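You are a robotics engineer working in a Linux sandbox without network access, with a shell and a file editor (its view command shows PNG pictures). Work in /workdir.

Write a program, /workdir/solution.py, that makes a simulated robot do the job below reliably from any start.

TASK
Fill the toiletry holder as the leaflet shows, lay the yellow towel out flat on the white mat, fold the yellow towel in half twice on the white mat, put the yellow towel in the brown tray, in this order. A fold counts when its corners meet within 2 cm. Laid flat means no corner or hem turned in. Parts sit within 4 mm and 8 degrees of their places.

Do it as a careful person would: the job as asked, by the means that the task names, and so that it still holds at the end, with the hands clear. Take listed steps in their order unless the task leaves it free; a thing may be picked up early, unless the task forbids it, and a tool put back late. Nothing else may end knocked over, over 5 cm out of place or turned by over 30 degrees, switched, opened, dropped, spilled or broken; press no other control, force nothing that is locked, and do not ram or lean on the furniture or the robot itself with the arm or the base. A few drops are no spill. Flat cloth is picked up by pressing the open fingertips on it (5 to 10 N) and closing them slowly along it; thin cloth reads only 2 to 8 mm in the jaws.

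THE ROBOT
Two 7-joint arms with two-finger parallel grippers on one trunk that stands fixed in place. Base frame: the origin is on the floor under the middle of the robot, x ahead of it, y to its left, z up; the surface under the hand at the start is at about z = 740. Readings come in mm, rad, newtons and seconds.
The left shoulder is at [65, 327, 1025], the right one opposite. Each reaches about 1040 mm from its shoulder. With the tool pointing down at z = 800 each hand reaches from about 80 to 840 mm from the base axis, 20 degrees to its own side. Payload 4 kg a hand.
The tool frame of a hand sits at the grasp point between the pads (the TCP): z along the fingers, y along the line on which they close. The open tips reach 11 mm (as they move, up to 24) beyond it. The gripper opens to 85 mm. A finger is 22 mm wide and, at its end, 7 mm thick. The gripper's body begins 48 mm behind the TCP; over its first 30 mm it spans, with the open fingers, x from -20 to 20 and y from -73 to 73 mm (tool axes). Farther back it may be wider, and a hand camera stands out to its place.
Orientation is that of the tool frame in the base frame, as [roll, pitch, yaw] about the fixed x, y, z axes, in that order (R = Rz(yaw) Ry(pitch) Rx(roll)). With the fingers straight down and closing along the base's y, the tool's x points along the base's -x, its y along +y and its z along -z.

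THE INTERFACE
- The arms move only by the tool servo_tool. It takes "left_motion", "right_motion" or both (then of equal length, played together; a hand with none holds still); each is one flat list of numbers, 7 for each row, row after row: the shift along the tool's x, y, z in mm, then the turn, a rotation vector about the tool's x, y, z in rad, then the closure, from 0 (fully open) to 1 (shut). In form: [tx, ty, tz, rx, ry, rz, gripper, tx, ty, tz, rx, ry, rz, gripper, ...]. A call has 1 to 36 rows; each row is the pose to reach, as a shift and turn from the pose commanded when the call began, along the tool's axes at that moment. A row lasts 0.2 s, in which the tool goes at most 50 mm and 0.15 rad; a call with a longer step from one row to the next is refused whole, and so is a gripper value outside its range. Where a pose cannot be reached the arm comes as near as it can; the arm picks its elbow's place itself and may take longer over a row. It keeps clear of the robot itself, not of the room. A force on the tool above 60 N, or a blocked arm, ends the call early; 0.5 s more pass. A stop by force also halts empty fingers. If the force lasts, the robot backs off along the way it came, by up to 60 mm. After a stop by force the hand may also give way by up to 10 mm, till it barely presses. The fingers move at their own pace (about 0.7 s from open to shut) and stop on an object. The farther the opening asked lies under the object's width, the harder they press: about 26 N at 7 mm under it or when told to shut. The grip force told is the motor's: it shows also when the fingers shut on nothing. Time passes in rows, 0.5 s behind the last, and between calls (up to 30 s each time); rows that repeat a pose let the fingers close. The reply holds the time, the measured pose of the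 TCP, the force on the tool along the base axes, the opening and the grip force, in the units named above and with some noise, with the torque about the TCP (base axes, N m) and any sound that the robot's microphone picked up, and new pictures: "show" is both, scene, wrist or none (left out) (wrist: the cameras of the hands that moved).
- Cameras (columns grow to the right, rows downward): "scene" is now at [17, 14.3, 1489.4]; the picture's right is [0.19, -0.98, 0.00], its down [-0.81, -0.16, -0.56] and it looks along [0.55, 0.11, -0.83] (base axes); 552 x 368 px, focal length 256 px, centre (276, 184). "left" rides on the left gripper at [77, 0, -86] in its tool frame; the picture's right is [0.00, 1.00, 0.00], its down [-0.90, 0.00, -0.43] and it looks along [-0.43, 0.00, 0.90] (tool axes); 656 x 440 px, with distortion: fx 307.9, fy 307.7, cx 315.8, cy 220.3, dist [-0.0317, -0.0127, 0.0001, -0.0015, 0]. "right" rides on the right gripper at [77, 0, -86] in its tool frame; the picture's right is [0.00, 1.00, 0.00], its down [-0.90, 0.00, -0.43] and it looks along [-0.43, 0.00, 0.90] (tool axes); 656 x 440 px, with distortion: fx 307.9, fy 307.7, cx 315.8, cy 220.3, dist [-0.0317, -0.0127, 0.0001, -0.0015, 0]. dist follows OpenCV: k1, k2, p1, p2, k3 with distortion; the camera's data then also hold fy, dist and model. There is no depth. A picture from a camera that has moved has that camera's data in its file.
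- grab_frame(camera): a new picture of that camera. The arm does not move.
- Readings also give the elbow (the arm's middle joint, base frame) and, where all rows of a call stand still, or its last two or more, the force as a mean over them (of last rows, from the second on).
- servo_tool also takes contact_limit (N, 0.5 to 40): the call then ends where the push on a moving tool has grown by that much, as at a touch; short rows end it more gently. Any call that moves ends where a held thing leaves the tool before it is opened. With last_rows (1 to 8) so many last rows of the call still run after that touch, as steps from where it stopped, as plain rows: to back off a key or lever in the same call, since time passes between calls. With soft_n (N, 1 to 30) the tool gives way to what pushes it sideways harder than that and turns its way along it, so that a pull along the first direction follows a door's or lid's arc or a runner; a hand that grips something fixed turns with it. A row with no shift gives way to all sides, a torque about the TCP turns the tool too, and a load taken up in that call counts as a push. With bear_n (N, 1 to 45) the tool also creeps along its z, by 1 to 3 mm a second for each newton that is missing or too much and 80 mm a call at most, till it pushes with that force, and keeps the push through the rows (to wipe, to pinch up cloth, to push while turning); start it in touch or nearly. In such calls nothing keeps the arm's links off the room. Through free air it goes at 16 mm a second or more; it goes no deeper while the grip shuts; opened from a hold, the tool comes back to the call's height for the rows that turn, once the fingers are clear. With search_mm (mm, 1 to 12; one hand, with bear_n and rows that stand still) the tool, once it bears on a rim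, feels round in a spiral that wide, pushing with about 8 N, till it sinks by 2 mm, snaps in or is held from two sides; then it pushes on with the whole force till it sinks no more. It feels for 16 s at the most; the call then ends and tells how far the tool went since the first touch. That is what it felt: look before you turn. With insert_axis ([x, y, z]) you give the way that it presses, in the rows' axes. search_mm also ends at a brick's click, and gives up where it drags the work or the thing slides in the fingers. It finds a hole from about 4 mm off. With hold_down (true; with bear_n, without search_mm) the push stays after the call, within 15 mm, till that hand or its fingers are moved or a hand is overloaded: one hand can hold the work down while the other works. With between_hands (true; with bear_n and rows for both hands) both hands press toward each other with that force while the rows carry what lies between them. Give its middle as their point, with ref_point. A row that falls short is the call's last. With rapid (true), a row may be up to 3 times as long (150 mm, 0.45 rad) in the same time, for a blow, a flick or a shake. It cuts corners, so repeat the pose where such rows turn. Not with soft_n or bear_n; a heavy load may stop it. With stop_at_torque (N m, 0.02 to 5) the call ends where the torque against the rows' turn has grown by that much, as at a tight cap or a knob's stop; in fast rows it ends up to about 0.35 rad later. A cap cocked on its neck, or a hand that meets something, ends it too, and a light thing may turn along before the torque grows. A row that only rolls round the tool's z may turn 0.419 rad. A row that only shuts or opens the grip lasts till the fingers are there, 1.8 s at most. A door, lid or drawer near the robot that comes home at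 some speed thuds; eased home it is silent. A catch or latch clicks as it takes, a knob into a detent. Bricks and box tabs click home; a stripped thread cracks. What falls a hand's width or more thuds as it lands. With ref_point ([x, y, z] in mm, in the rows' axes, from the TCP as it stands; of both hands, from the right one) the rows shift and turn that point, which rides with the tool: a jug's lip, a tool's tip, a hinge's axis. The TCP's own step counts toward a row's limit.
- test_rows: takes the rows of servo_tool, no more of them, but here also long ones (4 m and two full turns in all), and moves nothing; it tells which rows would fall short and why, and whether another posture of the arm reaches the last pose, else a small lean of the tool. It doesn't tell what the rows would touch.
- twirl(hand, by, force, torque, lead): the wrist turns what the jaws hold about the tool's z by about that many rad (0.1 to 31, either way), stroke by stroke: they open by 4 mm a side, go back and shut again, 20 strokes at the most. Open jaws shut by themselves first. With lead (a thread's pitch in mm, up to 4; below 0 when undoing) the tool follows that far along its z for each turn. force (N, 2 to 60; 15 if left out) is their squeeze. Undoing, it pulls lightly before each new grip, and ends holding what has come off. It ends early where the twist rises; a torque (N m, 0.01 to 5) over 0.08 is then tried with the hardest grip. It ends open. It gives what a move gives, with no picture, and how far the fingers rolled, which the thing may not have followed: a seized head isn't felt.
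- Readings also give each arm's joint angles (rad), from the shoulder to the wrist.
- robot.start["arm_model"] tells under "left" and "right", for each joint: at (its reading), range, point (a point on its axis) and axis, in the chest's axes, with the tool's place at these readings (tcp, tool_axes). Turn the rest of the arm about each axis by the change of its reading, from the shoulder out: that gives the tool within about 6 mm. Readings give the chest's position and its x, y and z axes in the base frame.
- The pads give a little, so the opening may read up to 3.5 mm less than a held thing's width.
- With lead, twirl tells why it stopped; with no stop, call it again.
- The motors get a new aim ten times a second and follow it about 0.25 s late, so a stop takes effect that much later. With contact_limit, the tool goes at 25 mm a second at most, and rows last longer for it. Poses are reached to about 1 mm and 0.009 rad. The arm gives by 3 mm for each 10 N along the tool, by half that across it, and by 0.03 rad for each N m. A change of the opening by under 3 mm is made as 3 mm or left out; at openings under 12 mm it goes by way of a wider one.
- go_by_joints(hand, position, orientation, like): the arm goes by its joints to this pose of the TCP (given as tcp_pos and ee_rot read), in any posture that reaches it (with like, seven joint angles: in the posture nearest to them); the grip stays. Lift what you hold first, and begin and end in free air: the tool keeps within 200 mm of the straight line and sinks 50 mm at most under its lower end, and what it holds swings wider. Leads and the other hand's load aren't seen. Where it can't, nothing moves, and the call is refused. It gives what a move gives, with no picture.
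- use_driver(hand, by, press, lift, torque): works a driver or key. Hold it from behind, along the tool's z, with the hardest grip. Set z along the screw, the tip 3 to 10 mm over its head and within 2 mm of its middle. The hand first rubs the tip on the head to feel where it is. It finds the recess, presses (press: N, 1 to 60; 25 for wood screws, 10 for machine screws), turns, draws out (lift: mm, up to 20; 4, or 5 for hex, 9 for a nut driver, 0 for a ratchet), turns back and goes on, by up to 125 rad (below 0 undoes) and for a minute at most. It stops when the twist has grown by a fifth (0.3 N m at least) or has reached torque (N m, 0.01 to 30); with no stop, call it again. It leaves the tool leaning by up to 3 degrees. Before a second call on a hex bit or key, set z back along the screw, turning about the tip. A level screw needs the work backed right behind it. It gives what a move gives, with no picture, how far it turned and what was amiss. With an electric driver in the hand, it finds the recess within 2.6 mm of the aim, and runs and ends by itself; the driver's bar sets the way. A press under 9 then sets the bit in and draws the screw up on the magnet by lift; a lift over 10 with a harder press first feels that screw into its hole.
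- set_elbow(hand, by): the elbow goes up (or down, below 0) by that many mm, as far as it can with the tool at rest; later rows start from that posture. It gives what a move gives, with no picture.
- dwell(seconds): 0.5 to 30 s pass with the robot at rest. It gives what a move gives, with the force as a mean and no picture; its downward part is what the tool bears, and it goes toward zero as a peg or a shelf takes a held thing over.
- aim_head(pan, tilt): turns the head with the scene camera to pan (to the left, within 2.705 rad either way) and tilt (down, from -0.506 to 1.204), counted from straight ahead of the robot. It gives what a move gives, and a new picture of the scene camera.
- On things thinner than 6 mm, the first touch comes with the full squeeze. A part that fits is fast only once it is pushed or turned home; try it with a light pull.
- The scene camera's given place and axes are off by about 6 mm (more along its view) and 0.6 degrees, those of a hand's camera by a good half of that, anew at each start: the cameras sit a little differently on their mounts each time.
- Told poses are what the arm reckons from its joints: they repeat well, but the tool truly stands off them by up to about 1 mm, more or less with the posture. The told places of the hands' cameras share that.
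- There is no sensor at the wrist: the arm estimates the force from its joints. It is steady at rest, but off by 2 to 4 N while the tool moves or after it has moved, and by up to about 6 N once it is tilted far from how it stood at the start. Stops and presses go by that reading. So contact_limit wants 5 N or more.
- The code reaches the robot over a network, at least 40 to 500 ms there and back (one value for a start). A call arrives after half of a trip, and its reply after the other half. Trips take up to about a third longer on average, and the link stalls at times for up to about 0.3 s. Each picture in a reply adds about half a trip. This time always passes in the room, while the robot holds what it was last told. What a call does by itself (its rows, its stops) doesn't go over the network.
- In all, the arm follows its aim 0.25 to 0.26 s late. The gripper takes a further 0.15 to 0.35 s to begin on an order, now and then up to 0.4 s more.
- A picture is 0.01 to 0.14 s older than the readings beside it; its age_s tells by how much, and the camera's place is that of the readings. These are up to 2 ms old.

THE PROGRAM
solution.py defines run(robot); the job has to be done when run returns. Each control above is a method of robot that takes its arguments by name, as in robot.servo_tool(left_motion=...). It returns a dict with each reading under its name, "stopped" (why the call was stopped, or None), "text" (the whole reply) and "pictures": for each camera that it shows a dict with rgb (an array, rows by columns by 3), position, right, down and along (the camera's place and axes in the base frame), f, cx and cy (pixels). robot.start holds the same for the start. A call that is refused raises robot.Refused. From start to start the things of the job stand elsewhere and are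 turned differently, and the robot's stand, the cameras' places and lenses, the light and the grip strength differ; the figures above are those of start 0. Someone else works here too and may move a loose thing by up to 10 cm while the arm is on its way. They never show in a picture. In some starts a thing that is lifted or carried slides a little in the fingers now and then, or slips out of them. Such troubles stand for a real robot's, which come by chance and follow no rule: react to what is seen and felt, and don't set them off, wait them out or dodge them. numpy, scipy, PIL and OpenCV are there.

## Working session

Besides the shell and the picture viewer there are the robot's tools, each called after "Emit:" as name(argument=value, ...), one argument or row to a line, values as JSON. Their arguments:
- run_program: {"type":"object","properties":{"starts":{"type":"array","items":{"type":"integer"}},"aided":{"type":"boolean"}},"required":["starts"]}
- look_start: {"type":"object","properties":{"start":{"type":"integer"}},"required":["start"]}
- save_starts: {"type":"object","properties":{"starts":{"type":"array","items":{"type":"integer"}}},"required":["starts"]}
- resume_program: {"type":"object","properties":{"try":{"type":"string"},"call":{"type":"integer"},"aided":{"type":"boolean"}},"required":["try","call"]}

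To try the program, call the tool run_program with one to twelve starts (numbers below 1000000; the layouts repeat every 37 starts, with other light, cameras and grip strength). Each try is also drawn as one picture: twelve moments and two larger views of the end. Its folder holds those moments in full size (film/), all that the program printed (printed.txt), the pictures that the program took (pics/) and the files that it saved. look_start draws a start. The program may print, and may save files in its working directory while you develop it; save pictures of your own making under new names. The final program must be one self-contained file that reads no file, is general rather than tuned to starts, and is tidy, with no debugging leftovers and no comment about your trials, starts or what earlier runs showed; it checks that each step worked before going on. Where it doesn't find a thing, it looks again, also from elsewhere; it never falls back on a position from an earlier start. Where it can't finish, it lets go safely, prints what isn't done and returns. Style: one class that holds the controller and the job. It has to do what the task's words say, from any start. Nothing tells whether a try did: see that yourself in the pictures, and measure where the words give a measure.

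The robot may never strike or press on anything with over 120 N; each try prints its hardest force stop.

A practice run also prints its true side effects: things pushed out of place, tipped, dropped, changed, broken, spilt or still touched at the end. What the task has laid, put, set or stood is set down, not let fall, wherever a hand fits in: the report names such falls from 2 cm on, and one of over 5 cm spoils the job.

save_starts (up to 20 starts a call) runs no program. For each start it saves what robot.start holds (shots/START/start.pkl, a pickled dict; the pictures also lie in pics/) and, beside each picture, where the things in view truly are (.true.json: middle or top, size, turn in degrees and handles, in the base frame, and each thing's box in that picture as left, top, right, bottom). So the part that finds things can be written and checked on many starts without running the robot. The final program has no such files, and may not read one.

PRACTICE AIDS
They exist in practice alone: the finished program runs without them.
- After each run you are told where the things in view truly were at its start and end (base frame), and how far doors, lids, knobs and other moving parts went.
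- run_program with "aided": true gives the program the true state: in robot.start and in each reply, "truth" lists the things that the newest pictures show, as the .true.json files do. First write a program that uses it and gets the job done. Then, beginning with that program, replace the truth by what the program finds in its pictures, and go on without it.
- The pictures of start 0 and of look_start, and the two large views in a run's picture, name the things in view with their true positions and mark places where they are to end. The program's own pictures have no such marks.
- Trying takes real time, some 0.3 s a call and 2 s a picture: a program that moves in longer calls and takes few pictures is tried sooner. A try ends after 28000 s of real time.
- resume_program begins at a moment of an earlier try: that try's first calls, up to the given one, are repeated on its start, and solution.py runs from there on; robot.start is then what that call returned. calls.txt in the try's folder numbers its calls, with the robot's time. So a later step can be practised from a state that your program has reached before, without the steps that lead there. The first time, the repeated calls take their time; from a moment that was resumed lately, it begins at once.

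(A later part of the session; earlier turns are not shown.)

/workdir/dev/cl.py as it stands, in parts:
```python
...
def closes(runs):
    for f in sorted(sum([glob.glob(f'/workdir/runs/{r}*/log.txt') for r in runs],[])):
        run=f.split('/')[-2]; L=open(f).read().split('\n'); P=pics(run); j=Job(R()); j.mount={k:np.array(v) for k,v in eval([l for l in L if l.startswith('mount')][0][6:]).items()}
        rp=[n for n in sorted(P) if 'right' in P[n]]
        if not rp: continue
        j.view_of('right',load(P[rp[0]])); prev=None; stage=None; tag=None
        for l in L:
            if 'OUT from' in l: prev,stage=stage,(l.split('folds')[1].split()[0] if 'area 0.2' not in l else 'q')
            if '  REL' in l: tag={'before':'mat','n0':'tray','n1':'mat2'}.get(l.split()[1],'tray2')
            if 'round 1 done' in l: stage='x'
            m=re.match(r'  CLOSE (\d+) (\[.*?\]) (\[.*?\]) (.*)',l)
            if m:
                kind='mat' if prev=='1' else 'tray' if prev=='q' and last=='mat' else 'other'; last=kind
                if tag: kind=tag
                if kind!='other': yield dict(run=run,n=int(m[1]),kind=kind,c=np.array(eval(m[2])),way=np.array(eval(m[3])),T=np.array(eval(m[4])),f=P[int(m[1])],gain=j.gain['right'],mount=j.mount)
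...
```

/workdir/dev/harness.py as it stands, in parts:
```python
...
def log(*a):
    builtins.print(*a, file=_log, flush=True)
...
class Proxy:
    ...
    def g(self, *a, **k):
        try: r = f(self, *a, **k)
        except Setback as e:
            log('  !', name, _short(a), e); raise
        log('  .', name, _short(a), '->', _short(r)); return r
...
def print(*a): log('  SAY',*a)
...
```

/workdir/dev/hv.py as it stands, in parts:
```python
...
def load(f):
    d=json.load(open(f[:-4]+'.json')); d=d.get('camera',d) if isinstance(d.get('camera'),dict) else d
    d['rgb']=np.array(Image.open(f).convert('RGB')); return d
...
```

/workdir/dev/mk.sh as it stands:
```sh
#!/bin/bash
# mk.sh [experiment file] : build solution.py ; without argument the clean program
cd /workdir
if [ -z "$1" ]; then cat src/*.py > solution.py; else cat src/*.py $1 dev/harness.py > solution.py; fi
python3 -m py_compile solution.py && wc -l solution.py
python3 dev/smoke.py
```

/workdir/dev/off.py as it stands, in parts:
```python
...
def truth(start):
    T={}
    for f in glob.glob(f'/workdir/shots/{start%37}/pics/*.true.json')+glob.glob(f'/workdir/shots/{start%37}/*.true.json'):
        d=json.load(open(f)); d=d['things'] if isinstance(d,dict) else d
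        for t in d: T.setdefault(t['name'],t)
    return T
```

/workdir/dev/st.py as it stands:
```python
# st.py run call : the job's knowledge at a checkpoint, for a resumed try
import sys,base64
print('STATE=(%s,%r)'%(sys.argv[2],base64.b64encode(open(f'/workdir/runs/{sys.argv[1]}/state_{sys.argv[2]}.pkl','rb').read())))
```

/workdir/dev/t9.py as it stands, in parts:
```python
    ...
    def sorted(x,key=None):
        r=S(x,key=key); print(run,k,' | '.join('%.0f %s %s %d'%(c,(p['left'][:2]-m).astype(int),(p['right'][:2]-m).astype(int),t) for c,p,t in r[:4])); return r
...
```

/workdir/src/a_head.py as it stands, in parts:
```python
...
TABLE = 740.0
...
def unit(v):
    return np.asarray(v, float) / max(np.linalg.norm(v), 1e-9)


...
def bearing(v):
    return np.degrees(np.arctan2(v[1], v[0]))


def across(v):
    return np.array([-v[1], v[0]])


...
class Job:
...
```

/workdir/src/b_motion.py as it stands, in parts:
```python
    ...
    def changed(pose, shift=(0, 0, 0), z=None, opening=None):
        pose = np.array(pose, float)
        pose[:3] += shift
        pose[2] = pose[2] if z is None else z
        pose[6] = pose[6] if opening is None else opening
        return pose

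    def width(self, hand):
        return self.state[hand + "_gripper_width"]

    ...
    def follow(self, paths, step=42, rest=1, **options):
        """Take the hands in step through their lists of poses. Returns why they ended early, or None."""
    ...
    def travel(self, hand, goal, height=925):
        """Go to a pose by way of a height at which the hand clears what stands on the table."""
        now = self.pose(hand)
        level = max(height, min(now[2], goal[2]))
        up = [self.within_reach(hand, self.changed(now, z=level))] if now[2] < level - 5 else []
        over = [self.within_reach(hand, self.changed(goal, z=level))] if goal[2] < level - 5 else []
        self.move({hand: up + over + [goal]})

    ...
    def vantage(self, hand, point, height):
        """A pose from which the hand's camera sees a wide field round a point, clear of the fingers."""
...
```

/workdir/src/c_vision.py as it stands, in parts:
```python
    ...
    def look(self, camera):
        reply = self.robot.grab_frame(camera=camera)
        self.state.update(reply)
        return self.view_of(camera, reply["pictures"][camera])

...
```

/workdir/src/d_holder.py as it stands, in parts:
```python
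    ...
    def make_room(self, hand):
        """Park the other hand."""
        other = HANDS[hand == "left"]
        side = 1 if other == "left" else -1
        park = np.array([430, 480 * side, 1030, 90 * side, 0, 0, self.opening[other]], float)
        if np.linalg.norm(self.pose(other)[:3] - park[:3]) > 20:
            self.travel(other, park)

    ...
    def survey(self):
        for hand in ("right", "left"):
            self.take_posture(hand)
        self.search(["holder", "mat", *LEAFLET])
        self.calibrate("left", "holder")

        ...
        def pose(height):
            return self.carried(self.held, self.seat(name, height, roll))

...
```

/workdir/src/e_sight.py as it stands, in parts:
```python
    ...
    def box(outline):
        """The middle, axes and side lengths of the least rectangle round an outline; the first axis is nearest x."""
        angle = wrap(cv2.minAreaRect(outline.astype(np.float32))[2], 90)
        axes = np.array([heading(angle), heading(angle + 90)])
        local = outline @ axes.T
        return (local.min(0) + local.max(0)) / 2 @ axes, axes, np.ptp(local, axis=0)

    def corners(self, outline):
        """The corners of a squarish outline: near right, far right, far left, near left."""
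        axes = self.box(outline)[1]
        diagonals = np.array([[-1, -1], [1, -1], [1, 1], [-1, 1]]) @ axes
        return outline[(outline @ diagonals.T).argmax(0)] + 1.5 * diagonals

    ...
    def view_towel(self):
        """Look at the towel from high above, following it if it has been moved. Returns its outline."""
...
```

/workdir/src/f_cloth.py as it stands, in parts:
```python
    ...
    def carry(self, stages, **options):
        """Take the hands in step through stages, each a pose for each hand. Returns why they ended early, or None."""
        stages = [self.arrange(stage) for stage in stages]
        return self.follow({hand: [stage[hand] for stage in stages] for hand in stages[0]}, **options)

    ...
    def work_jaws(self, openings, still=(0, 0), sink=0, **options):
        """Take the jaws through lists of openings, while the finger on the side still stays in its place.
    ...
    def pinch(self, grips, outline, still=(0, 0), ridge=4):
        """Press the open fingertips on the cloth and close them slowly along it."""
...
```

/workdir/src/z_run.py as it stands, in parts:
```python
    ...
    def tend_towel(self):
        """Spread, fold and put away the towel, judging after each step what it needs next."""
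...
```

View /tmp/a.png

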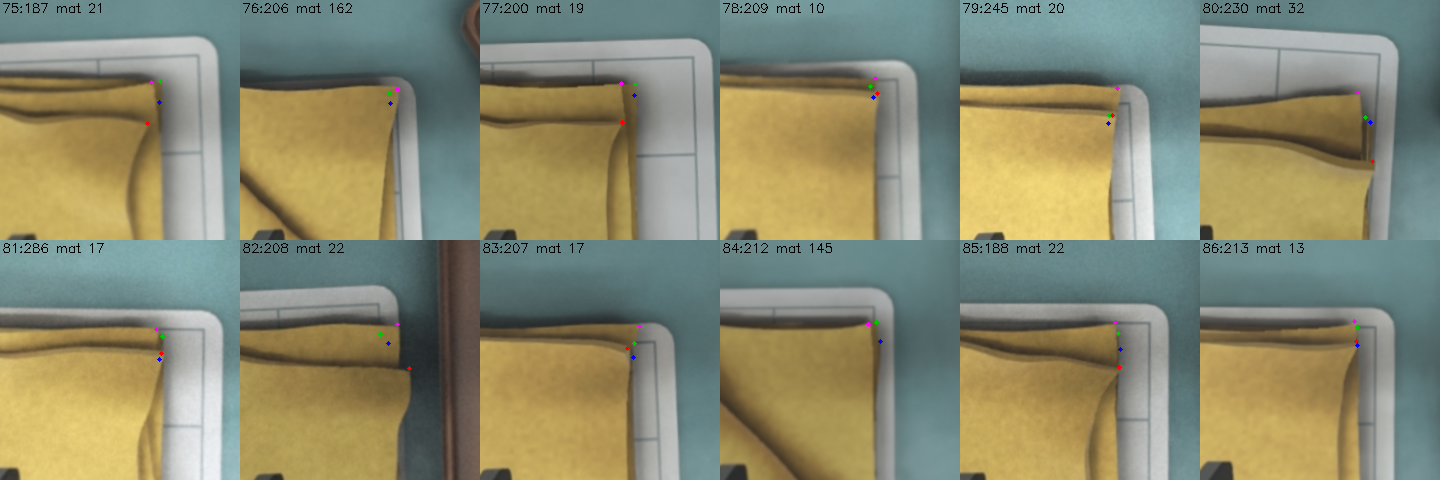

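```bash
cd /workdir; cat > dev/f3.py <<'E'
# f3.py runs : second fold: near corners relative to the right fingertips before the pinch (along, aside), grip, result
import re,sys,glob,numpy as np
R=[]
for f in sorted(sum([glob.glob(f'/workdir/runs/{r}*/log.txt') for r in sys.argv[1:]],[])):
    T=None; ev=[]; prev=None
    for l in open(f):
        if 'TOWEL' in l:
            T=np.array(eval(l[l.index('['):l.rindex(']')+1]))
            if ev: ev[-1]['T']=T
        m=re.match(r'(\d+) servo(.*?) l n(\d+) p(\[.*?\]) F(\[.*?\]) w([\d.]+).* r n(\d+) p(\[.*?\]) F(\[.*?\]) w([\d.]+) g([\d.]+)',l)
        if m: ev.append(dict(n=int(m[1]),p=np.array(eval(m[8])),F=eval(m[9]),w=float(m[10]),wl=float(m[6]),g=float(m[11]),T=T,bear='bear' in l))
        if 'OUT from' in l:
            st=l.split('folds')[1].split()[0]; ib=[i for i,e in enumerate(ev) if e['bear']]
            if prev and prev[0]=='1' and ib and len(ev)>ib[-1]+7:
                T0=prev[1]; o=np.argsort(T0[:,0]); N=sorted(o[:2],key=lambda i:T0[i,2]); i=ib[-1]
                def rel(e): return ' '.join('%3d,%3d,%3d'%((q-e['p'])[0],(q-e['p'])[1],q[2]-e['p'][2]+24) for q in e['T'][N])
                G=np.linalg.norm(T[:,None,:2]-T[:,:2],axis=2).max()
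                R.append((ev[i+2]['w'],'%s Nb=%d x%3d w%4.1f %4.1f %4.1f %4.1f z%2.0f F%2.0f| pre %s | shut %s | air %s| end %3d gap %3d'%(f.split('/')[-2][1:].replace('_start',':').ljust(5),N[0],ev[i]['p'][0],ev[i]['w'],ev[i+1]['w'],ev[i+2]['w'],ev[-7]['w'],ev[i]['p'][2]-764,ev[i]['F'][2],rel(ev[ib[0]-1]),rel(ev[i+1]),rel(ev[-7]),T[N[0],0]-T[N[1],0],G)))
            prev=(st,T); ev=[]
for r in sorted(R): print(r[1])
E
python3 dev/f3.py 076 080 082; grep -n -A14 "OUT from 181" runs/082_start76/log.txt | cut -c1-250 | head -5;  awk '/OUT from 181/{f=1} /OUT from 200/{f=0} f' runs/082_start76/log.txt | cut -c1-230
```

```text
82:76 Nb=1 x422 w 4.8  2.8  2.4  2.4 z 6 F 8| pre -14, -2, -3  -1, -6,  3 | shut   1, -1, -2   1, -8, 11 | air -68, 96,-40   0, -7, 11| end -117 gap 161
76:19 Nb=2 x455 w 5.3  3.6  3.1  3.1 z 8 F 8| pre -13,-10, -1   0,-14,  7 | shut   2,-10,  0   0,-10, 16 | air   0,-10,  0   0, -9, 17| end -23 gap  25
76:27 Nb=2 x499 w 5.6  3.6  3.2  3.2 z 7 F 8| pre -13, -7, -3   1,-11,  5 | shut   3, -6,  0   1, -6, 15 | air   0, -7,  0   0, -7, 14| end -22 gap  24
82:75 Nb=0 x507 w 6.0  4.0  3.6  3.6 z 7 F 8| pre -12,-11, -2   0,-12,  6 | shut   3,-10,  0   1, -8, 16 | air   0,-10,  0   0, -7, 16| end -20 gap  21
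76:45 Nb=0 x506 w 5.2  4.1  3.7  3.7 z 6 F 8| pre -13, -1, -1   3,-10,  7 | shut   1,  2,  0   1, -7, 12 | air  -1,  2,  1   0, -8, 13| end  -8 gap  25
76:25 Nb=1 x406 w 6.3  5.9  3.8  3.8 z 6 F 8| pre -12, -5,  2   2,-14,  1 | shut   3,  3, 16   4,-15,  9 | air  -1,  4, 17   0,-14, 10| end  -3 gap  16
80:72 Nb=1 x430 w 5.8  4.5  3.8  3.8 z 6 F 7| pre -11, -1, -2   1,-11,  3 | shut   2, -2,  0   2,-13, 10 | air  -1, -2,  0   0,-13, 10| end -12 gap  16
82:77 Nb=0 x461 w 5.5  3.9  3.9  3.9 z 8 F 8| pre -13,-11,  0  -4,-11,  7 | shut   1, -9,  3   0, -7, 20 | air  -1,-10,  4   0, -5, 20| end -19 gap  19
82:84 Nb=0 x416 w 8.2  7.4  3.9  3.9 z 6 F 9| pre -14,-13, -3  -1,-13,  5 | shut   1, -9, -1   0, -8, 18 | air -69, 88,-45   0, -8, 18| end -110 gap 145
76:29 Nb=2 x514 w 3.7  4.0  4.0  4.0 z 6 F 7| pre -11, -4, -2   5, -8,  3 | shut   1, -2,  5   2, -7, 12 | air   0, -3,  5   1, -8, 13| end  -8 gap  20
76:41 Nb=0 x418 w 6.0  4.3  4.0  4.0 z 7 F 6| pre -12,-12, -2   0,-14,  6 | shut   4,-12,  1   1, -7, 19 | air   0,-12,  1   0, -7, 19| end -20 gap  20
76:19 Nb=1 x454 w 6.0  6.0  4.1  4.1 z 7 F 8| pre -13, -8, -2   0, -1,  3 | shut   0, -7, -1   2,  0, 13 | air  -1, -7, -1   0,  0, 13| end -13 gap  15
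82:82 Nb=3 x511 w 5.9  5.9  4.1  3.5 z 7 F 9| pre  -8, -9, -2  -1,-10,  5 | shut   1, -6,  1   2,-14, 14 | air  -1, -3,  2   0,-14, 10| end -21 gap  21
76:33 Nb=2 x402 w 6.0  6.0  4.3  4.3 z 7 F 8| pre -12, -7, -2   0,-12,  6 | shut   4, -7,  2   4,-10, 12 | air  -1, -5,  3   0, -9, 13| end -16 gap  20
80:68 Nb=1 x418 w 6.5  6.5  4.3  4.3 z 7 F 9| pre -12, -3, -2  -2, -8,  3 | shut   2,  0, -2   4,-15, 13 | air  -1,  0, -1   1,-15, 12| end -18 gap  18
76:45 Nb=3 x507 w 7.0  7.0  4.4  4.4 z 6 F 8| pre -11,  1,  0  -1,-15, -1 | shut   2,  4,  7   2,-18,  9 | air  -1,  4,  8   0,-17, 10| end  -7 gap  16
82:85 Nb=0 x416 w 6.0  6.0  4.4  4.4 z 7 F 8| pre -15,-12, -3  -1,-14,  7 | shut   3,-11,  1   2, -5, 18 | air  -1,-12,  1   0, -6, 18| end -22 gap  22
76:36 Nb=3 x507 w 6.5  5.2  4.7  4.7 z 6 F10| pre  -9, -8, -1   2, -7,  4 | shut   1, -7,  1   2, -8, 12 | air  -1, -7,  2   0, -7, 12| end -13 gap  30
76:46 Nb=0 x413 w 6.7  6.7  4.8  4.8 z 7 F 8| pre -15,-14, -3   2,-12,  4 | shut   1,-15, -1   2,-10, 12 | air  -1,-15, -1   0,-10, 12| end  -9 gap  13
76:46 Nb=1 x418 w 6.1  6.1  4.8  4.8 z 6 F 9| pre -13,  1, -3  -5,-14,  2 | shut   1,  3, -1   1,-19, 17 | air  -1,  3, -1   1,-19, 17| end -11 gap  29
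80:58 Nb=1 x424 w 7.1  6.8  4.8  4.8 z 6 F 8| pre -14,  0, -3  -4,-15,  0 | shut   0,  5,  0   4,-16, 10 | air  -2,  5, -1   1,-15, 10| end   0 gap  21
82:80 Nb=3 x470 w25.6 25.6  4.8  4.8 z 3 F 5| pre  -8, -8, -2  -6, -7,  6 | shut  -7, -7,  1  -7, -7, 14 | air   0,  0, -4   0,  5, 25| end -31 gap  32
76:27 Nb=0 x508 w 7.6  6.4  5.6  5.6 z 7 F 9| pre -14,-11, -3   0,-13,  4 | shut   1,-11, -2   3,-11, 16 | air  -1,-11, -2   1,-11, 17| end  -8 gap  11
80:63 Nb=1 x449 w 6.8  6.8  5.6  5.6 z 8 F10| pre -13, -1, -3  -5, -9,  4 | shut   3,  2, -2   2,-15, 18 | air  -2,  2, -2   0,-13, 18| end -21 gap  23
80:69 Nb=1 x418 w 7.3  7.3  5.9  5.9 z 6 F 8| pre -13, -7, -3   2,-14,  2 | shut   1, -7,  0   4,-16, 11 | air  -1, -7,  0   0,-16, 11| end  -7 gap  10
82:86 Nb=0 x418 w 6.4  6.4  6.0  6.0 z 7 F 9| pre -12,-13, -2   1,-14,  6 | shut   2,-13,  4   1, -8, 18 | air   0,-12,  4   0, -8, 18| end -10 gap  13
76:23 Nb=0 x508 w 6.7  6.7  6.3  6.3 z 7 F 9| pre -14,-12, -3   1,-13,  7 | shut   0,-12,  0   3,-12, 16 | air  -2,-12,  0   1,-12, 15| end  -9 gap  11
76:23 Nb=0 x510 w 7.6  7.6  6.3  6.3 z 8 F 7| pre -13,-13, -3   2,-11,  3 | shut   0,-11,  0   3,-11, 14 | air  -2,-12,  0   2,-11, 13| end  -5 gap  11
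76:25 Nb=3 x414 w 6.6  6.6  6.3  6.3 z 6 F 7| pre -11, -4, -2   4,-11,  3 | shut   1, -4,  0   3,-12, 10 | air  -1, -5,  0   0,-13, 11| end  -6 gap  20
80:67 Nb=0 x419 w 7.9  6.8  6.4  6.4 z 6 F 9| pre -13,-11, -3   3,-13,  5 | shut   1,-11, -1   3,-11, 14 | air  -2,-12, -1   2,-11, 14| end  -5 gap   9
82:83 Nb=1 x421 w 8.1  8.1  6.4  6.4 z 7 F10| pre -14, -2, -3   0, -5,  3 | shut   0,  0, -3   3, -9, 13 | air  -2, -1, -2   1, -9, 12| end -10 gap  17
76:29 Nb=0 x510 w 6.5  6.5  6.5  6.5 z 7 F 8| pre -12,-10, -2   4,-13,  4 | shut   1,-10, -1   3,-13, 14 | air  -1,-10, -1   2,-13, 13| end  -8 gap  14
76:36 Nb=0 x505 w 6.8  6.8  6.5  6.5 z 7 F 9| pre -12,-13,  0   4,-14,  4 | shut   0, -8,  1   3,-11, 15 | air  -2, -8,  1   2,-11, 14| end  -9 gap   9
76:36 Nb=3 x503 w 7.3  7.3  6.5  6.5 z 7 F 8| pre -13, -6, -2  -4,-10,  4 | shut   0, -7, -2   2,-11, 15 | air  -2, -6, -1   0, -9, 16| end  -8 gap  17
76:41 Nb=2 x404 w 7.6  7.6  6.5  6.5 z 7 F 8| pre -11, -6, -2   4,-11,  6 | shut   1, -3,  4   3,-12, 14 | air  -1, -3,  4   1,-13, 13| end  -8 gap  10
80:71 Nb=0 x418 w 6.8  6.8  6.5  6.5 z 7 F 8| pre -13,-11, -3   4,-13,  4 | shut   1, -9,  0   4,-12, 14 | air  -1,-10,  0   2,-12, 13| end  -3 gap  10
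82:78 Nb=1 x422 w 8.0  8.0  6.5  6.5 z 7 F10| pre -13, -6, -3  -3, -6,  4 | shut   1, -6, -2   3, -9, 15 | air  -1, -6, -1   0, -9, 14| end  -7 gap  10
82:79 Nb=1 x422 w 6.8  6.8  6.5  6.5 z 6 F 8| pre -14, -4, -3  -6, -4,  7 | shut   0, -3, -1   0, -8, 24 | air  -2, -3, -1   0, -4, 23| end -12 gap  19
76:22 Nb=0 x421 w 7.7  7.7  6.7  6.7 z 6 F 6| pre -13, -9, -3   0,-11,  5 | shut   1,-10, -1   1, -8, 17 | air  -1,-11, -1   0, -8, 19| end  -6 gap  10
76:22 Nb=2 x426 w 9.0  9.0  6.7  6.7 z 7 F 9| pre -13, -7, -4   0,-11,  4 | shut   3, -7, -2   5,-11, 17 | air   0, -7, -1   2,-11, 18| end  -4 gap  15
76:33 Nb=0 x414 w 7.2  7.2  6.8  6.8 z 6 F 9| pre -12,-10, -2   2,-13,  6 | shut   0,-10, -1   3,-12, 15 | air  -2, -9, -1   2,-11, 14| end  -5 gap  10
80:57 Nb=1 x462 w 7.2  7.2  6.8  6.8 z 6 F 9| pre -13, -3, -2   2,-13,  2 | shut   1, -3,  0   3,-15, 11 | air  -2, -3, -1   0,-15, 10| end  -7 gap  16
80:74 Nb=0 x419 w 8.4  8.4  6.9  6.9 z 8 F 8| pre -15,-11, -4  -2,-13,  6 | shut   0,-11, -2   2,-12, 19 | air  -1,-11, -3   1, -9, 19| end  -7 gap  11
76:29 Nb=2 x491 w 7.8  7.8  7.1  7.8 z 8 F 8| pre   4,-111, -1   1,-121,  3 | shut   0,-97, -2  -2,-104,  3 | air   0,-97, -2  -2,-104,  3| end -32 gap 287
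82:81 Nb=0 x513 w 7.6  7.6  7.1  7.1 z 7 F 8| pre -13,-10, -2   2,-10,  5 | shut   1, -9,  0   4,-10, 15 | air  -1, -9,  0   2,-10, 14| end -11 gap  17
76:33 Nb=0 x659 w 7.6  7.6  7.2  7.6 z 8 F 8| pre -294,-53, -2 -295,-79, -2 | shut -293,-40, -2 -292,-58,  3 | air -293,-40, -2 -292,-58,  3| end  26 gap 289
80:55 Nb=0 x418 w 7.7  7.7  7.2  7.2 z 6 F 8| pre -12, -6, -3   3,-10,  6 | shut   2, -6,  0   5,-10, 14 | air  -1, -7,  0   2,-10, 14| end  -5 gap  14
80:65 Nb=1 x420 w 8.7  8.7  7.2  7.2 z 7 F 6| pre -15, -2, -4  -1, -9,  3 | shut   0, -1, -2   4,-12, 14 | air  -2, -3, -2   1,-14, 15| end  -6 gap  15
80:61 Nb=0 x464 w 8.1  8.1  7.3  7.3 z 7 F 8| pre -13, -8, -3   1,-12,  5 | shut   1, -7, -1   4,-11, 15 | air  -1, -7,  0   3,-11, 15| end  -3 gap  14
415:  OUT from 181 area 0.50 box [306. 148.] fill 0.92 rel [ 13. -89.] hems [300. 143. 298. 135.] tips [ 1.  7.  6. 11.] folds 1 gaps [7, 13, 276, 282, 289, 295] open 0.52
416-185 servo  l n17 p[411.6, 69.9, 838.2] F[-0.5, 0.1, 1.2] w37.6 g0.1 | r n17 p[405.0, -48.5, 838.1] F[0.7, 1.0, 0.8] w37.6 g0.1  369.3 826
417-186 grab_ {'camera': 'left'}   None 827
418-187 grab_ {'camera': 'right'}   None 829
419-188 servo  l n3 p[412.1, 69.0, 795.5] F[-0.1, 0.9, 1.5] w37.6 g0.1 | r n3 p[404.7, -48.5, 795.4] F[1.1, 1.4, 1.7] w37.6 g0.1  370.9 831
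  OUT from 181 area 0.50 box [306. 148.] fill 0.92 rel [ 13. -89.] hems [300. 143. 298. 135.] tips [ 1.  7.  6. 11.] folds 1 gaps [7, 13, 276, 282, 289, 295] open 0.52
185 servo  l n17 p[411.6, 69.9, 838.2] F[-0.5, 0.1, 1.2] w37.6 g0.1 | r n17 p[405.0, -48.5, 838.1] F[0.7, 1.0, 0.8] w37.6 g0.1  369.3 826
186 grab_ {'camera': 'left'}   None 827
187 grab_ {'camera': 'right'}   None 829
188 servo  l n3 p[412.1, 69.0, 795.5] F[-0.1, 0.9, 1.5] w37.6 g0.1 | r n3 p[404.7, -48.5, 795.4] F[1.1, 1.4, 1.7] w37.6 g0.1  370.9 831
189 servo {'contact_limit': 7} l n6 p[412.3, 69.3, 771.6] F[-0.8, 1.6, 2.7] w37.6 g0.6 | r n6 p[405.0, -48.6, 771.3] F[0.3, 0.9, 1.7] w37.6 g0.6  372.7 836
      TOWEL [[404, -55, 751], [391, -51, 744], [680, -61, 745], [686, -58, 760]] 0.52 762.0
190 servo {'bear_n': 8} l n13 p[429.1, 68.2, 770.9] F[-3.3, -0.1, 7.5] w7.6 g12.9 | r n13 p[422.3, -47.5, 770.5] F[-1.5, 0.5, 7.9] w4.8 g2.6  376.7 855
      TOWEL [[423, -56, 758], [422, -49, 744], [680, -61, 745], [686, -58, 760]] 0.48 770.0
191 servo  l n3 p[429.1, 68.2, 770.9] F[-3.3, 0.0, 7.5] w7.6 g12.8 | r n3 p[422.8, -47.4, 770.6] F[-1.5, 0.5, 8.0] w2.8 g29.1  382.7 883
      TOWEL [[424, -56, 758], [424, -49, 744], [680, -61, 745], [686, -58, 760]] 0.48 770.0
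192 servo  l n17 p[614.8, 68.9, 845.3] F[-1.5, 0.2, 0.9] w7.2 g11.8 | r n17 p[607.7, -50.1, 844.2] F[0.0, 1.3, 0.5] w2.4 g28.8  386.7 904
      TOWEL [[608, -58, 832], [540, 46, 781], [680, -61, 745], [686, -58, 760]] 0.28 845.0
193 grab_ {'camera': 'left'}   None 906
      TOWEL [[608, -58, 832], [539, 46, 780], [680, -61, 745], [686, -58, 760]] 0.28 845.0
  CORNER left [700.0, 76.5]
194 grab_ {'camera': 'right'}   None 909
      TOWEL [[607, -58, 832], [539, 46, 780], [680, -61, 745], [686, -58, 760]] 0.28 845.0
  CORNER right [694.5, -52.1]
195 servo  l n5 p[658.4, 61.1, 792.8] F[-1.1, 1.1, 2.2] w7.6 g12.3 | r n5 p[652.3, -57.0, 792.7] F[0.7, 0.9, 0.0] w2.4 g29.0  389.2 918
      TOWEL [[654, -65, 780], [571, 47, 778], [680, -62, 745], [686, -62, 754]] 0.26 792.0
196 servo  l n3 p[659.3, 61.6, 785.6] F[-0.6, 1.1, 3.5] w7.6 g12.0 | r n3 p[653.0, -55.6, 784.3] F[0.2, 0.5, 1.6] w2.4 g28.7  390.4 924
      TOWEL [[655, -64, 772], [573, 46, 779], [684, -61, 745], [690, -60, 753]] 0.26 786.0
197 servo  l n5 p[672.7, 61.9, 784.6] F[-4.1, 1.8, 0.6] w30.0 g0.2 | r n5 p[668.1, -56.1, 785.6] F[0.0, 1.2, 1.2] w30.4 g0.0  392.1 931
      TOWEL [[681, -65, 776], [574, 46, 778], [684, -61, 745], [690, -61, 753]] 0.26 787.0
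198 servo  l n7 p[699.1, 61.4, 784.6] F[-2.1, 1.7, 0.6] w80.0 g0.2 | r n7 p[693.3, -56.4, 785.1] F[-1.2, 1.0, 0.4] w80.4 g0.1  394.1 938
      TOWEL [[693, -66, 757], [576, 46, 778], [685, -62, 745], [691, -62, 751]] 0.27 786.0
199 servo  l n7 p[698.6, 61.6, 810.7] F[0.5, 1.5, 0.9] w80.0 g0.0 | r n7 p[693.5, -56.7, 810.7] F[-0.2, 0.1, 0.0] w80.4 g0.0  396.1 943
      TOWEL [[693, -66, 757], [576, 46, 778], [685, -62, 745], [691, -62, 751]] 0.27 786.0
200 servo  l n4 p[699.1, 61.8, 924.0] F[-1.1, 1.9, -0.6] w80.0 g0.1 | r n4 p[694.0, -57.3, 923.5] F[0.1, 0.0, 1.4] w80.4 g0.0  397.7 945
201 servo  r n15 p[428.0, -478.5, 1054.1] F[0.0, 0.5, -0.1] w80.4 g0.1  401.3 949
202 servo  l n15 p[564.0, 5.2, 1100.8] F[-1.4, 0.9, 0.9] w82.8 g0.2  404.9 953
203 grab_ {'camera': 'left'}   None 954
```

```bash
cd /workdir; cat > dev/x_s.py <<'E'
TRACE=[]
def TT(j): return np.array(j.robot.truth['yellow towel']['own_corners'])
def main(j):
    o=j.view_towel(); m,ax,sd=j.box(o); way,side=ax[0],-ax[1]; ORDER=np.argsort(TT(j)[:,2]); B=TT(j)[ORDER][0,:2]; A=np.array([way,side]).T
    def say(tag):
        T=TT(j)[ORDER]; p=j.pose('right')
        log('  TRC',tag.ljust(16),'z%.0f'%(p[2]-740),'F',j.state['right_ft_force'],np.c_[(T[:,:2]-B)@A,T[:,2]-740].round().astype(int).tolist(),'max %.0f'%np.linalg.norm(T[:,None,:2]-T[:,:2],axis=2).max())
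    j.make_room('right'); j.travel('right',j.vantage('right',j.corners(o)[1],930),830); j.look('right'); say('start')
    def stage(p,z): return {'right':np.array([*p,TABLE+z,0,0,0,0.0])}
    for (a,b),(da,db),z in STROKES:
        T=TT(j)[ORDER][3,:2]; p=T+a*way+b*side; q=p+da*way+db*side
        j.carry([stage(p,60),stage(p,42)],step=30,rest=0); j.carry([stage(p,z)],step=6,rest=2); say('press %d %d %d'%(a,b,z))
        j.carry([stage(q,z)],step=4,rest=2); say('drag %d %d'%(da,db))
        j.carry([stage(q,60)],step=8); say('lift')
    j.travel('right',j.vantage('right',j.corners(o)[1],930),830); j.look('right')
STROKES=[((-40,-18),(20,0),23),((-35,-18),(15,0),19),((-20,-18),(-15,0),21),((-25,-25),(0,12),21)]
E
python3 dev/st.py 063_start2 98 > /tmp/st.py; dev/mk.sh "/tmp/st.py dev/x_s.py"
```

```text
1497 solution.py
smoke ok: servo_tool
```

Emit:
resume_program(
  try="063_start2",
  call=98,
  aided=true,
)

```text
start 2: the program ran to its end; ended at 295 s after 24 calls; force stops 0; side effects: none; picture: runs/083_start2/film.png
truly, at the start (base frame, mm): toiletry holder middle [404.0, 402.0, 754.0], turned -101.0 degrees; orange hair wash bottle middle [669.0, 343.0, 783.0], turned 16.0 degrees; green hair balm bottle middle [597.0, 391.0, 783.0], turned 157.0 degrees; blue shower gel bottle middle [451.0, 589.0, 783.0], turned 10.0 degrees; purple hand cream bottle middle [576.0, 561.0, 783.0], turned -25.0 degrees; red bath foam bottle middle [680.0, 470.0, 783.0], turned -89.0 degrees; pink soap bar middle [505.0, 535.0, 762.0], turned 165.0 degrees; yellow towel middle [424.0, -325.0, 752.0], its own corners [[338.0, -226.0, 743.0], [426.0, -498.0, 745.0], [502.0, -411.0, 743.0], [425.0, -158.0, 761.0]], 46% lying open; white mat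 top [530.0, 100.0, 742.0], turned -90.0 degrees; brown tray top [691.0, -243.0, 745.0], turned -59.0 degrees; toiletry leaflet middle [881.0, 290.0, 873.0], turned -104.0 degrees
truly, at the end (base frame, mm): toiletry holder middle [404.0, 402.0, 754.0], turned -101.0 degrees; orange hair wash bottle middle [669.0, 343.0, 783.0], turned 16.0 degrees; green hair balm bottle middle [597.0, 391.0, 783.0], turned 157.0 degrees; blue shower gel bottle middle [451.0, 589.0, 783.0], turned 10.0 degrees; purple hand cream bottle middle [576.0, 561.0, 783.0], turned -25.0 degrees; red bath foam bottle middle [680.0, 470.0, 783.0], turned -89.0 degrees; pink soap bar middle [505.0, 535.0, 762.0], turned 165.0 degrees; yellow towel middle [614.0, 17.0, 754.0], its own corners [[674.0, -68.0, 754.0], [658.0, -64.0, 772.0], [665.0, -64.0, 745.0], [665.0, -62.0, 751.0]], 28% lying open; white mat top [530.0, 100.0, 742.0], turned -90.0 degrees; brown tray top [691.0, -243.0, 745.0], turned -59.0 degrees; brown tray middle [691.0, -243.0, 752.0], turned -59.0 degrees; toiletry leaflet middle [881.0, 290.0, 873.0], turned -104.0 degrees
```

```bash
cd /workdir; grep -E "TRC|Error|SAY" runs/083*/log.txt | cut -c1-170; cat dev/st.py
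```

```text
  TRC start            z65 F [-1.6, 0.7, 0.8] [[0, 0, 5], [1, -1, 11], [9, 4, 14], [-9, 2, 31]] max 18
  TRC press -40 -18 23 z23 F [-1.3, 0.8, 0.3] [[0, 0, 5], [1, -1, 11], [9, 4, 14], [-11, 1, 33]] max 20
  TRC drag 20 0        z22 F [-1.7, 0.9, 0.5] [[10, -3, 5], [10, -5, 11], [19, 1, 14], [1, -1, 33]] max 19
  TRC lift             z61 F [-0.4, 1.8, -0.4] [[10, -3, 5], [9, -5, 11], [18, 1, 14], [2, -2, 32]] max 17
  TRC press -35 -18 19 z19 F [-2.0, 0.7, 0.2] [[10, -3, 5], [9, -5, 12], [18, 1, 15], [-3, -3, 34]] max 21
  TRC drag 15 0        z19 F [-1.9, 1.3, 1.6] [[25, -7, 5], [25, -8, 12], [35, -4, 15], [13, -4, 35]] max 21
  TRC lift             z60 F [0.1, 0.0, -1.5] [[25, -7, 5], [25, -9, 11], [35, -4, 14], [18, -5, 32]] max 16
  TRC press -20 -18 21 z20 F [-2.1, 0.8, 1.4] [[25, -8, 5], [25, -9, 11], [36, -5, 17], [16, -7, 31]] max 20
  TRC drag -15 0       z22 F [-0.7, -0.7, -0.5] [[11, -7, 5], [11, -8, 11], [20, -5, 16], [2, -6, 31]] max 19
  TRC lift             z59 F [-1.2, -0.7, -1.9] [[11, -4, 5], [11, -6, 11], [21, -2, 14], [5, -3, 32]] max 16
  TRC press -25 -25 21 z21 F [-1.6, 1.8, 1.2] [[11, -4, 5], [11, -6, 12], [22, -2, 15], [3, -5, 33]] max 19
  TRC drag 0 12        z21 F [-2.7, 0.3, 1.2] [[10, 8, 5], [10, 6, 11], [20, 11, 15], [1, 8, 33]] max 19
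  TRC lift             z60 F [-0.8, 0.8, 0.4] [[10, 8, 5], [9, 6, 11], [19, 11, 14], [3, 10, 32]] max 16
# st.py run call : the job's knowledge at a checkpoint, for a resumed try
import sys,base64
print('STATE=(%s,%r)'%(sys.argv[2],base64.b64encode(open(f'/workdir/runs/{sys.argv[1]}/state_{sys.argv[2]}.pkl','rb').read())))
```

```bash
cd /workdir; cat > /tmp/m.py <<'E'
TRACE=[]
def main(j):
    import time; log('T0',time.time()); j.view_towel(); log('T1',time.time())
E
dev/mk.sh "/tmp/st.py /tmp/m.py"; nproc; free -g | head -2
```

```text
1484 solution.py
smoke ok: servo_tool
2
               total        used        free      shared  buff/cache   available
Mem:               3           0           3           0           0           3
```

Emit:
resume_program(
  try="063_start2",
  call=98,
)

```text
start 2: the program ran to its end; ended at 259 s after 3 calls; force stops 0; side effects: none; picture: runs/084_start2/film.png
truly, at the start (base frame, mm): toiletry holder middle [404.0, 402.0, 754.0], turned -101.0 degrees; orange hair wash bottle middle [669.0, 343.0, 783.0], turned 16.0 degrees; green hair balm bottle middle [597.0, 391.0, 783.0], turned 157.0 degrees; blue shower gel bottle middle [451.0, 589.0, 783.0], turned 10.0 degrees; purple hand cream bottle middle [576.0, 561.0, 783.0], turned -25.0 degrees; red bath foam bottle middle [680.0, 470.0, 783.0], turned -89.0 degrees; pink soap bar middle [505.0, 535.0, 762.0], turned 165.0 degrees; yellow towel middle [424.0, -325.0, 752.0], its own corners [[338.0, -226.0, 743.0], [426.0, -498.0, 745.0], [502.0, -411.0, 743.0], [425.0, -158.0, 761.0]], 46% lying open; white mat top [530.0, 100.0, 742.0], turned -90.0 degrees; brown tray top [691.0, -243.0, 745.0], turned -59.0 degrees; toiletry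 leaflet middle [881.0, 290.0, 873.0], turned -104.0 degrees
truly, at the end (base frame, mm): toiletry holder middle [404.0, 402.0, 754.0], turned -101.0 degrees; orange hair wash bottle middle [669.0, 343.0, 783.0], turned 16.0 degrees; green hair balm bottle middle [597.0, 391.0, 783.0], turned 157.0 degrees; blue shower gel bottle middle [451.0, 589.0, 783.0], turned 10.0 degrees; purple hand cream bottle middle [576.0, 561.0, 783.0], turned -25.0 degrees; red bath foam bottle middle [680.0, 470.0, 783.0], turned -89.0 degrees; pink soap bar middle [505.0, 535.0, 762.0], turned 165.0 degrees; yellow towel middle [608.0, 27.0, 754.0], its own corners [[665.0, -60.0, 754.0], [648.0, -54.0, 771.0], [657.0, -54.0, 745.0], [658.0, -53.0, 751.0]], 27% lying open; white mat top [530.0, 100.0, 742.0], turned -90.0 degrees; brown tray top [691.0, -243.0, 745.0], turned -59.0 degrees
```

Emit:
resume_program(
  try="063_start2",
  call=98,
)

```text
start 2: the program ran to its end; ended at 259 s after 3 calls; force stops 0; side effects: none; picture: runs/085_start2/film.png
truly, at the start (base frame, mm): toiletry holder middle [404.0, 402.0, 754.0], turned -101.0 degrees; orange hair wash bottle middle [669.0, 343.0, 783.0], turned 16.0 degrees; green hair balm bottle middle [597.0, 391.0, 783.0], turned 157.0 degrees; blue shower gel bottle middle [451.0, 589.0, 783.0], turned 10.0 degrees; purple hand cream bottle middle [576.0, 561.0, 783.0], turned -25.0 degrees; red bath foam bottle middle [680.0, 470.0, 783.0], turned -89.0 degrees; pink soap bar middle [505.0, 535.0, 762.0], turned 165.0 degrees; yellow towel middle [424.0, -325.0, 752.0], its own corners [[338.0, -226.0, 743.0], [426.0, -498.0, 745.0], [502.0, -411.0, 743.0], [425.0, -158.0, 761.0]],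 46% lying open; white mat top [530.0, 100.0, 742.0], turned -90.0 degrees; brown tray top [691.0, -243.0, 745.0], turned -59.0 degrees; toiletry leaflet middle [881.0, 290.0, 873.0], turned -104.0 degrees
truly, at the end (base frame, mm): toiletry holder middle [404.0, 402.0, 754.0], turned -101.0 degrees; orange hair wash bottle middle [669.0, 343.0, 783.0], turned 16.0 degrees; green hair balm bottle middle [597.0, 391.0, 783.0], turned 157.0 degrees; blue shower gel bottle middle [451.0, 589.0, 783.0], turned 10.0 degrees; purple hand cream bottle middle [576.0, 561.0, 783.0], turned -25.0 degrees; red bath foam bottle middle [680.0, 470.0, 783.0], turned -89.0 degrees; pink soap bar middle [505.0, 535.0, 762.0], turned 165.0 degrees; yellow towel middle [608.0, 27.0, 754.0], its own corners [[665.0, -60.0, 754.0], [648.0, -54.0, 771.0], [657.0, -54.0, 745.0], [658.0, -53.0, 751.0]], 27% lying open; white mat top [530.0, 100.0, 742.0], turned -90.0 degrees; brown tray top [691.0, -243.0, 745.0], turned -59.0 degrees
```

```bash
cd /workdir; grep -E "^T[01]" runs/08[45]*/log.txt
```

```text
runs/084_start2/log.txt:T0 1798349339.9580445
runs/084_start2/log.txt:T1 1798349349.8894536
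runs/085_start2/log.txt:T0 1798349391.1568801
runs/085_start2/log.txt:T1 1798349400.6469243
```

```bash
cd /workdir; ls runs | sed 's/_start/ /' | awk '{a[$1]=a[$1]" "$2} END{for(k in a) print k":"a[k]}' | sort | tail -32; sed -n 1,40p dev/x_c.py | cut -c1-220; grep -n "def clear_mat" -A32 src/d_holder.py;  grep -n "def room_on_mat" -A12 src/d_holder.py; grep -n "def make_room" -A12 src/*.py
```

```text
054: 2
055: 2
056: 2
057: 2
058: 2
059: 2
060: 2
061: 2
062: 2
063: 11 14 2 3 4 5 8 9
064: 2
065: 2
066: 2
067: 2
068: 2
069: 2
070: 2
071: 2
072: 2
073: 2
074: 2
075: 1 12 13 15 16 17 19 6
076: 17 19 22 23 25 27 29 33 36 41 45 46
077: 2
078: 38 39 42 43 44 47 48 49 50 51 52 54
079: 2
080: 55 57 58 61 63 65 67 68 69 71 72 74
081: 2
082: 75 76 77 78 79 80 81 82 83 84 85 86
083: 2
084: 2
085: 2
TRACE=['find','fit','take','insert','best_grip','is_seated','track_holder','set_down','can_carry']
def main(j):
    vt=Job.view_towel
    def vt2(j):
        o=vt(j)
        if j.area(o)<0.3*290**2 and j.area(o)>0.8*j.box(o)[2].prod():
            c=j.corners(o)[1]; j.make_room('right')
            for h in (930,):
                j.travel('right',j.vantage('right',c,h),830); j.look('right')
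                log('  CLOSE',j.robot.n,c.round(1).tolist(),j.box(o)[1][0].round(3).tolist(),j.robot.truth.get('yellow towel',{}).get('own_corners'))
        return o
    Job.view_towel=vt2
    cn=Job.corner_near
    def cn2(j,v,e,o):
        r=cn(j,v,e,o); log('  CORNER',v['camera'],r.round(1).tolist()); return r
    Job.corner_near=cn2
    j.survey(); j.fill_holder(); j.clear_mat(); j.tend_towel(); log('  SAY round 1 done'); j.tend_towel(); j.fill_holder(); log('  SAY Done'); j.withdraw()
380:    def clear_mat(self):
381-        """Shift the holder, by no more than a few centimetres, if it stands in the towel's way."""
382-        room = self.room_on_mat()
383-        goal = self.seen["holder"]["place"][1] + max(min(195 - room, 43), 125 - room)
384-        for _ in range(3):
385-            distance = goal - self.seen["holder"]["place"][1]
386-            if distance > 12:
387-                try:
388-                    self.nudge_holder(distance)
389-                except Setback as setback:
390-                    print(f"Trying again: {setback}.")
391-                    self.free_left_hand()
392-                self.fill_holder()
393-
394-    def fill_holder(self):
395-        """Set the missing parts in, in the leaflet's order, until one look shows them all seated."""
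396-        for _ in range(4):
397-            for name in LEAFLET:
398-                if name not in self.filled:
399-                    self.place_part(name)
400-            self.make_room("left")
401-            view = self.view_holder()
402-            self.filled = [name for name in LEAFLET if self.is_seated(view, name)]
403-            if len(self.filled) == len(LEAFLET):
404-                return
405-        raise Setback("not all parts are in the holder")
356:    def room_on_mat(self):
357-        """How far to the left of the mat's middle the holder begins."""
358-        holder = self.seen["holder"]
359-        return (holder["place"] + self.shapes["holder"][0] @ holder["turn"].T - self.seen["mat"]["place"])[:, 1].min()
360-
361-    def nudge_holder(self, distance):
362-        """Push the holder to the left with the two fingertips, one on each side of its middle."""
363-        holder = self.seen["holder"]
364-        touches = []
365-        for x in (28, -28):
366-            line = np.array([[x, y, 0] for y in range(-120, 0)])
367-            inside = (abs(line @ holder["turn"]) <= np.array(HOLDER_SIZE) / 2).all(1)
368-            touches.append((holder["place"] + line[inside.argmax()])[:2])
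src/d_holder.py:3:    def make_room(self, hand):
src/d_holder.py-4-        """Park the other hand."""
src/d_holder.py-5-        other = HANDS[hand == "left"]
src/d_holder.py-6-        side = 1 if other == "left" else -1
src/d_holder.py-7-        park = np.array([430, 480 * side, 1030, 90 * side, 0, 0, self.opening[other]], float)
src/d_holder.py-8-        if np.linalg.norm(self.pose(other)[:3] - park[:3]) > 20:
src/d_holder.py-9-            self.travel(other, park)
src/d_holder.py-10-
src/d_holder.py-11-    def search(self, names):
src/d_holder.py-12-        """Look over the table from one place after another until all the named things are seen."""
src/d_holder.py-13-        for name in names:
src/d_holder.py-14-            self.seen.pop(name, None)
src/d_holder.py-15-        for hand, x, y, yaw in (("left", 560, 460, 90), ("left", 520, 600, 60), ("left", 600, 280, 90),
```

```bash
cd /workdir; python3 - <<'E'
import glob,json,pickle,numpy as np
out=[]
for s in range(37):
    T={}
    for f in glob.glob(f'shots/{s}/pics/*.true.json')+glob.glob(f'shots/{s}/*.true.json'):
        d=json.load(open(f)); d=d['things'] if isinstance(d,dict) else d
        for t in d: T[t['name']]=t
    if 'white mat' not in T: continue
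    m=T['white mat']; mc=m.get('centre') or m.get('top')
    ys=[t['centre'][1]-mc[1] for n,t in T.items() if 'bottle' in n or 'soap' in n]
    h=T['toiletry holder']; a=np.radians(h['yaw']); room=h['centre'][1]-mc[1]-abs(np.sin(a))*88-abs(np.cos(a))*56
    out.append((round(min(ys)),round(room),s,mc[:2]))
print([o for o in sorted(out)[::-1] if o[1]>185][:18])
E
cat > dev/x_q.py <<'E'
TRACE=[]
def TT(j): return np.array(j.robot.truth['yellow towel']['own_corners'])
# centre, opening, bear, lean, inset, still
VAR=[(16,38,8,8,19,1),(16,38,14,8,19,1),(16,38,8,20,19,1),(12,30,8,8,19,1),(16,38,4,8,19,1),(22,50,8,8,19,1),(24,34,8,8,19,1),(16,38,8,8,30,1)]
class Over(Exception): pass
def trials(j,outline):
    T=TT(j); o=np.argsort(T[:,0]); N=sorted(o[:2],key=lambda i:T[i,2]); F=sorted(o[2:],key=lambda i:T[i,2])
    k0=int(np.abs(j.robot.start['right_tcp_pos']).sum()*10+j.seen['mat']['place'][0])%8
    wj=Job.work_jaws; look=j.look; j.lies_as_seen=lambda *a: True; j.look=lambda h: None
    for k in range(8):
        v=(k0+3*k)%8; c,op,bear,lean,inset,still=VAR[v]
        T=TT(j); way=unit((T[F[0]]-T[N[0]])[:2]); inw=across(way); p=T[N[0],:2]+(c-2.5)*way+(inset-10)*inw
        def rel(): q=j.pose('right'); return np.c_[(TT(j)[N,:2]-q[:2])@np.array([way,inw]).T,TT(j)[N,2]-q[2]].round().astype(int).tolist()
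        def stage(p,z,l,o=0.): return {'right':np.array([*p,TABLE+z,bearing(way)-90,*(l*way+12*inw),o])}
        pre=np.c_[(T[N,:2]-p)@np.array([way,inw]).T,T[N,2]-740].round().astype(int).tolist(); W=[]
        def w2(s,*a,**kw):
            if 'bear_n' in kw: kw['bear_n']=bear
            r=wj(s,*a,**kw); W.append(j.width('right')); return r
        Job.work_jaws=w2
        try: j.pinch(stage(p,8,lean,op),outline,still*way)
        except Setback as e: log('  SAY',e)
        Job.work_jaws=wj
        w=j.width('right'); shut=rel(); q=j.pose('right')
        j.follow({'right':[j.changed(q,[*(15*way),35])]},step=15); air=rel(); w2_=j.width('right')
        j.follow({'right':[j.changed(q,[*(-3*way),3])]},step=12)
        j.work_jaws({'right':[8,*np.linspace(8,op+8,6),op+8]},way)
        j.follow({'right':[j.changed(j.pose('right'),z=800)]},step=15)
        log('  PIN k%d v%d Nb%d'%(k,v,N[0]),'w %.1f %.1f %.1f'%(W[0],w,w2_),'z%.0f'%(q[2]-740),'pre',pre,'shut',shut,'air',air)
    j.look=look; del j.lies_as_seen
    j.carry([{'right':j.changed(j.pose('right'),z=900)}])
def main(j):
    fold=Job.fold; done=[]
    def f2(j,o,layers):
        if layers==2 and not done:
            done.append(1); j.make_room('right'); trials(j,o); raise Over
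        return fold(j,o,layers)
    Job.fold=f2
    j.survey()
    try: j.tend_towel()
    except Over: j.view_towel()
E
dev/mk.sh dev/x_q.py; grep -n "def survey" -A22 src/d_holder.py; ls runs/063_start2/state*; grep OUT runs/063_start2/log.txt | cut -c1-120
```

```text
[(272, 212, 32, [530.0, 50.0]), (269, 191, 15, [530.0, 150.0]), (264, 193, 17, [530.0, 50.0]), (256, 212, 13, [580.0, 100.0]), (249, 320, 0, [530.0, 150.0]), (248, 227, 14, [630.0, 100.0]), (246, 310, 31, [530.0, 50.0]), (243, 205, 2, [530.0, 100.0]), (239, 194, 9, [530.0, 150.0]), (236, 200, 21, [530.0, 100.0]), (225, 244, 35, [530.0, 100.0]), (222, 201, 8, [630.0, 100.0]), (221, 233, 29, [630.0, 0.0]), (221, 228, 24, [580.0, 100.0]), (220, 247, 34, [530.0, 100.0]), (218, 191, 26, [580.0, 150.0]), (216, 208, 30, [530.0, 50.0]), (215, 235, 1, [630.0, 100.0])]
1520 solution.py
smoke ok: go_by_joints
74:    def survey(self):
75-        for hand in ("right", "left"):
76-            self.take_posture(hand)
77-        self.search(["holder", "mat", *LEAFLET])
78-        self.calibrate("left", "holder")
79-
80-    # ---------------------------------------------------------------- filling the holder
81-
82-    def track_holder(self, view, share=0.68):
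83-        """Update the places of the holder and its parts. Tells whether this share of its outline lies as expected."""
84-        holder = self.fit([view], "holder", self.seen["holder"], (3, 3, 0.1, 0.05, 0.05, 2), (5, 3, 2.5))
85-        if holder["support"] >= max(share, 0.4):
86-            self.seen["holder"] = holder
87-            self.seen.update({name: self.seat(name) for name in self.filled})
88-        return holder["support"] >= share
89-
90-    def view_holder(self):
91-        """Look at the holder from high above, following it if it has been moved. Returns the view."""
92-        for share in (0.68, 0.55, 0.5, 0.45):
93-            place, lengthwise = self.seen["holder"]["place"], self.seen["holder"]["turn"][:, 0]
94-            self.travel("left", self.within_reach("left", self.over("left", place, 1080, 90)))
95-            view = self.look("left")
96-            if self.track_holder(view, share):
runs/063_start2/state_114.pkl
runs/063_start2/state_20.pkl
runs/063_start2/state_40.pkl
runs/063_start2/state_57.pkl
runs/063_start2/state_77.pkl
runs/063_start2/state_98.pkl
  OUT from 20 area 0.43 box [164. 329.] fill 0.68 rel [-103. -426.] hems [162. 276. 135. 262.] tips [ 5. 29. 18. 11. 32.
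  OUT from 40 area 0.62 box [317. 200.] fill 0.82 rel [ -7. -31.] hems [268. 200. 284. 186.] tips [12. 18.  5.  3. 42. 1
  OUT from 57 area 0.97 box [295. 296.] fill 0.93 rel [-1. -7.] hems [286. 280. 285. 292.] tips [ 5.  4. 10.  4.] folds 
  OUT from 77 area 0.50 box [303. 151.] fill 0.92 rel [ -0. -80.] hems [295. 143. 301. 137.] tips [ 2.  6.  5. 13.] fold
  OUT from 98 area 0.26 box [156. 151.] fill 0.92 rel [ 81. -74.] hems [155. 151. 135. 149.] tips [ 2.  3. 25.  4.] fold
  OUT from 114 area 0.21 box [139. 159.] fill 0.81 rel [ 177. -341.] hems [120. 142. 140. 145.] tips [ 4. 57.  6.  3.  4
```

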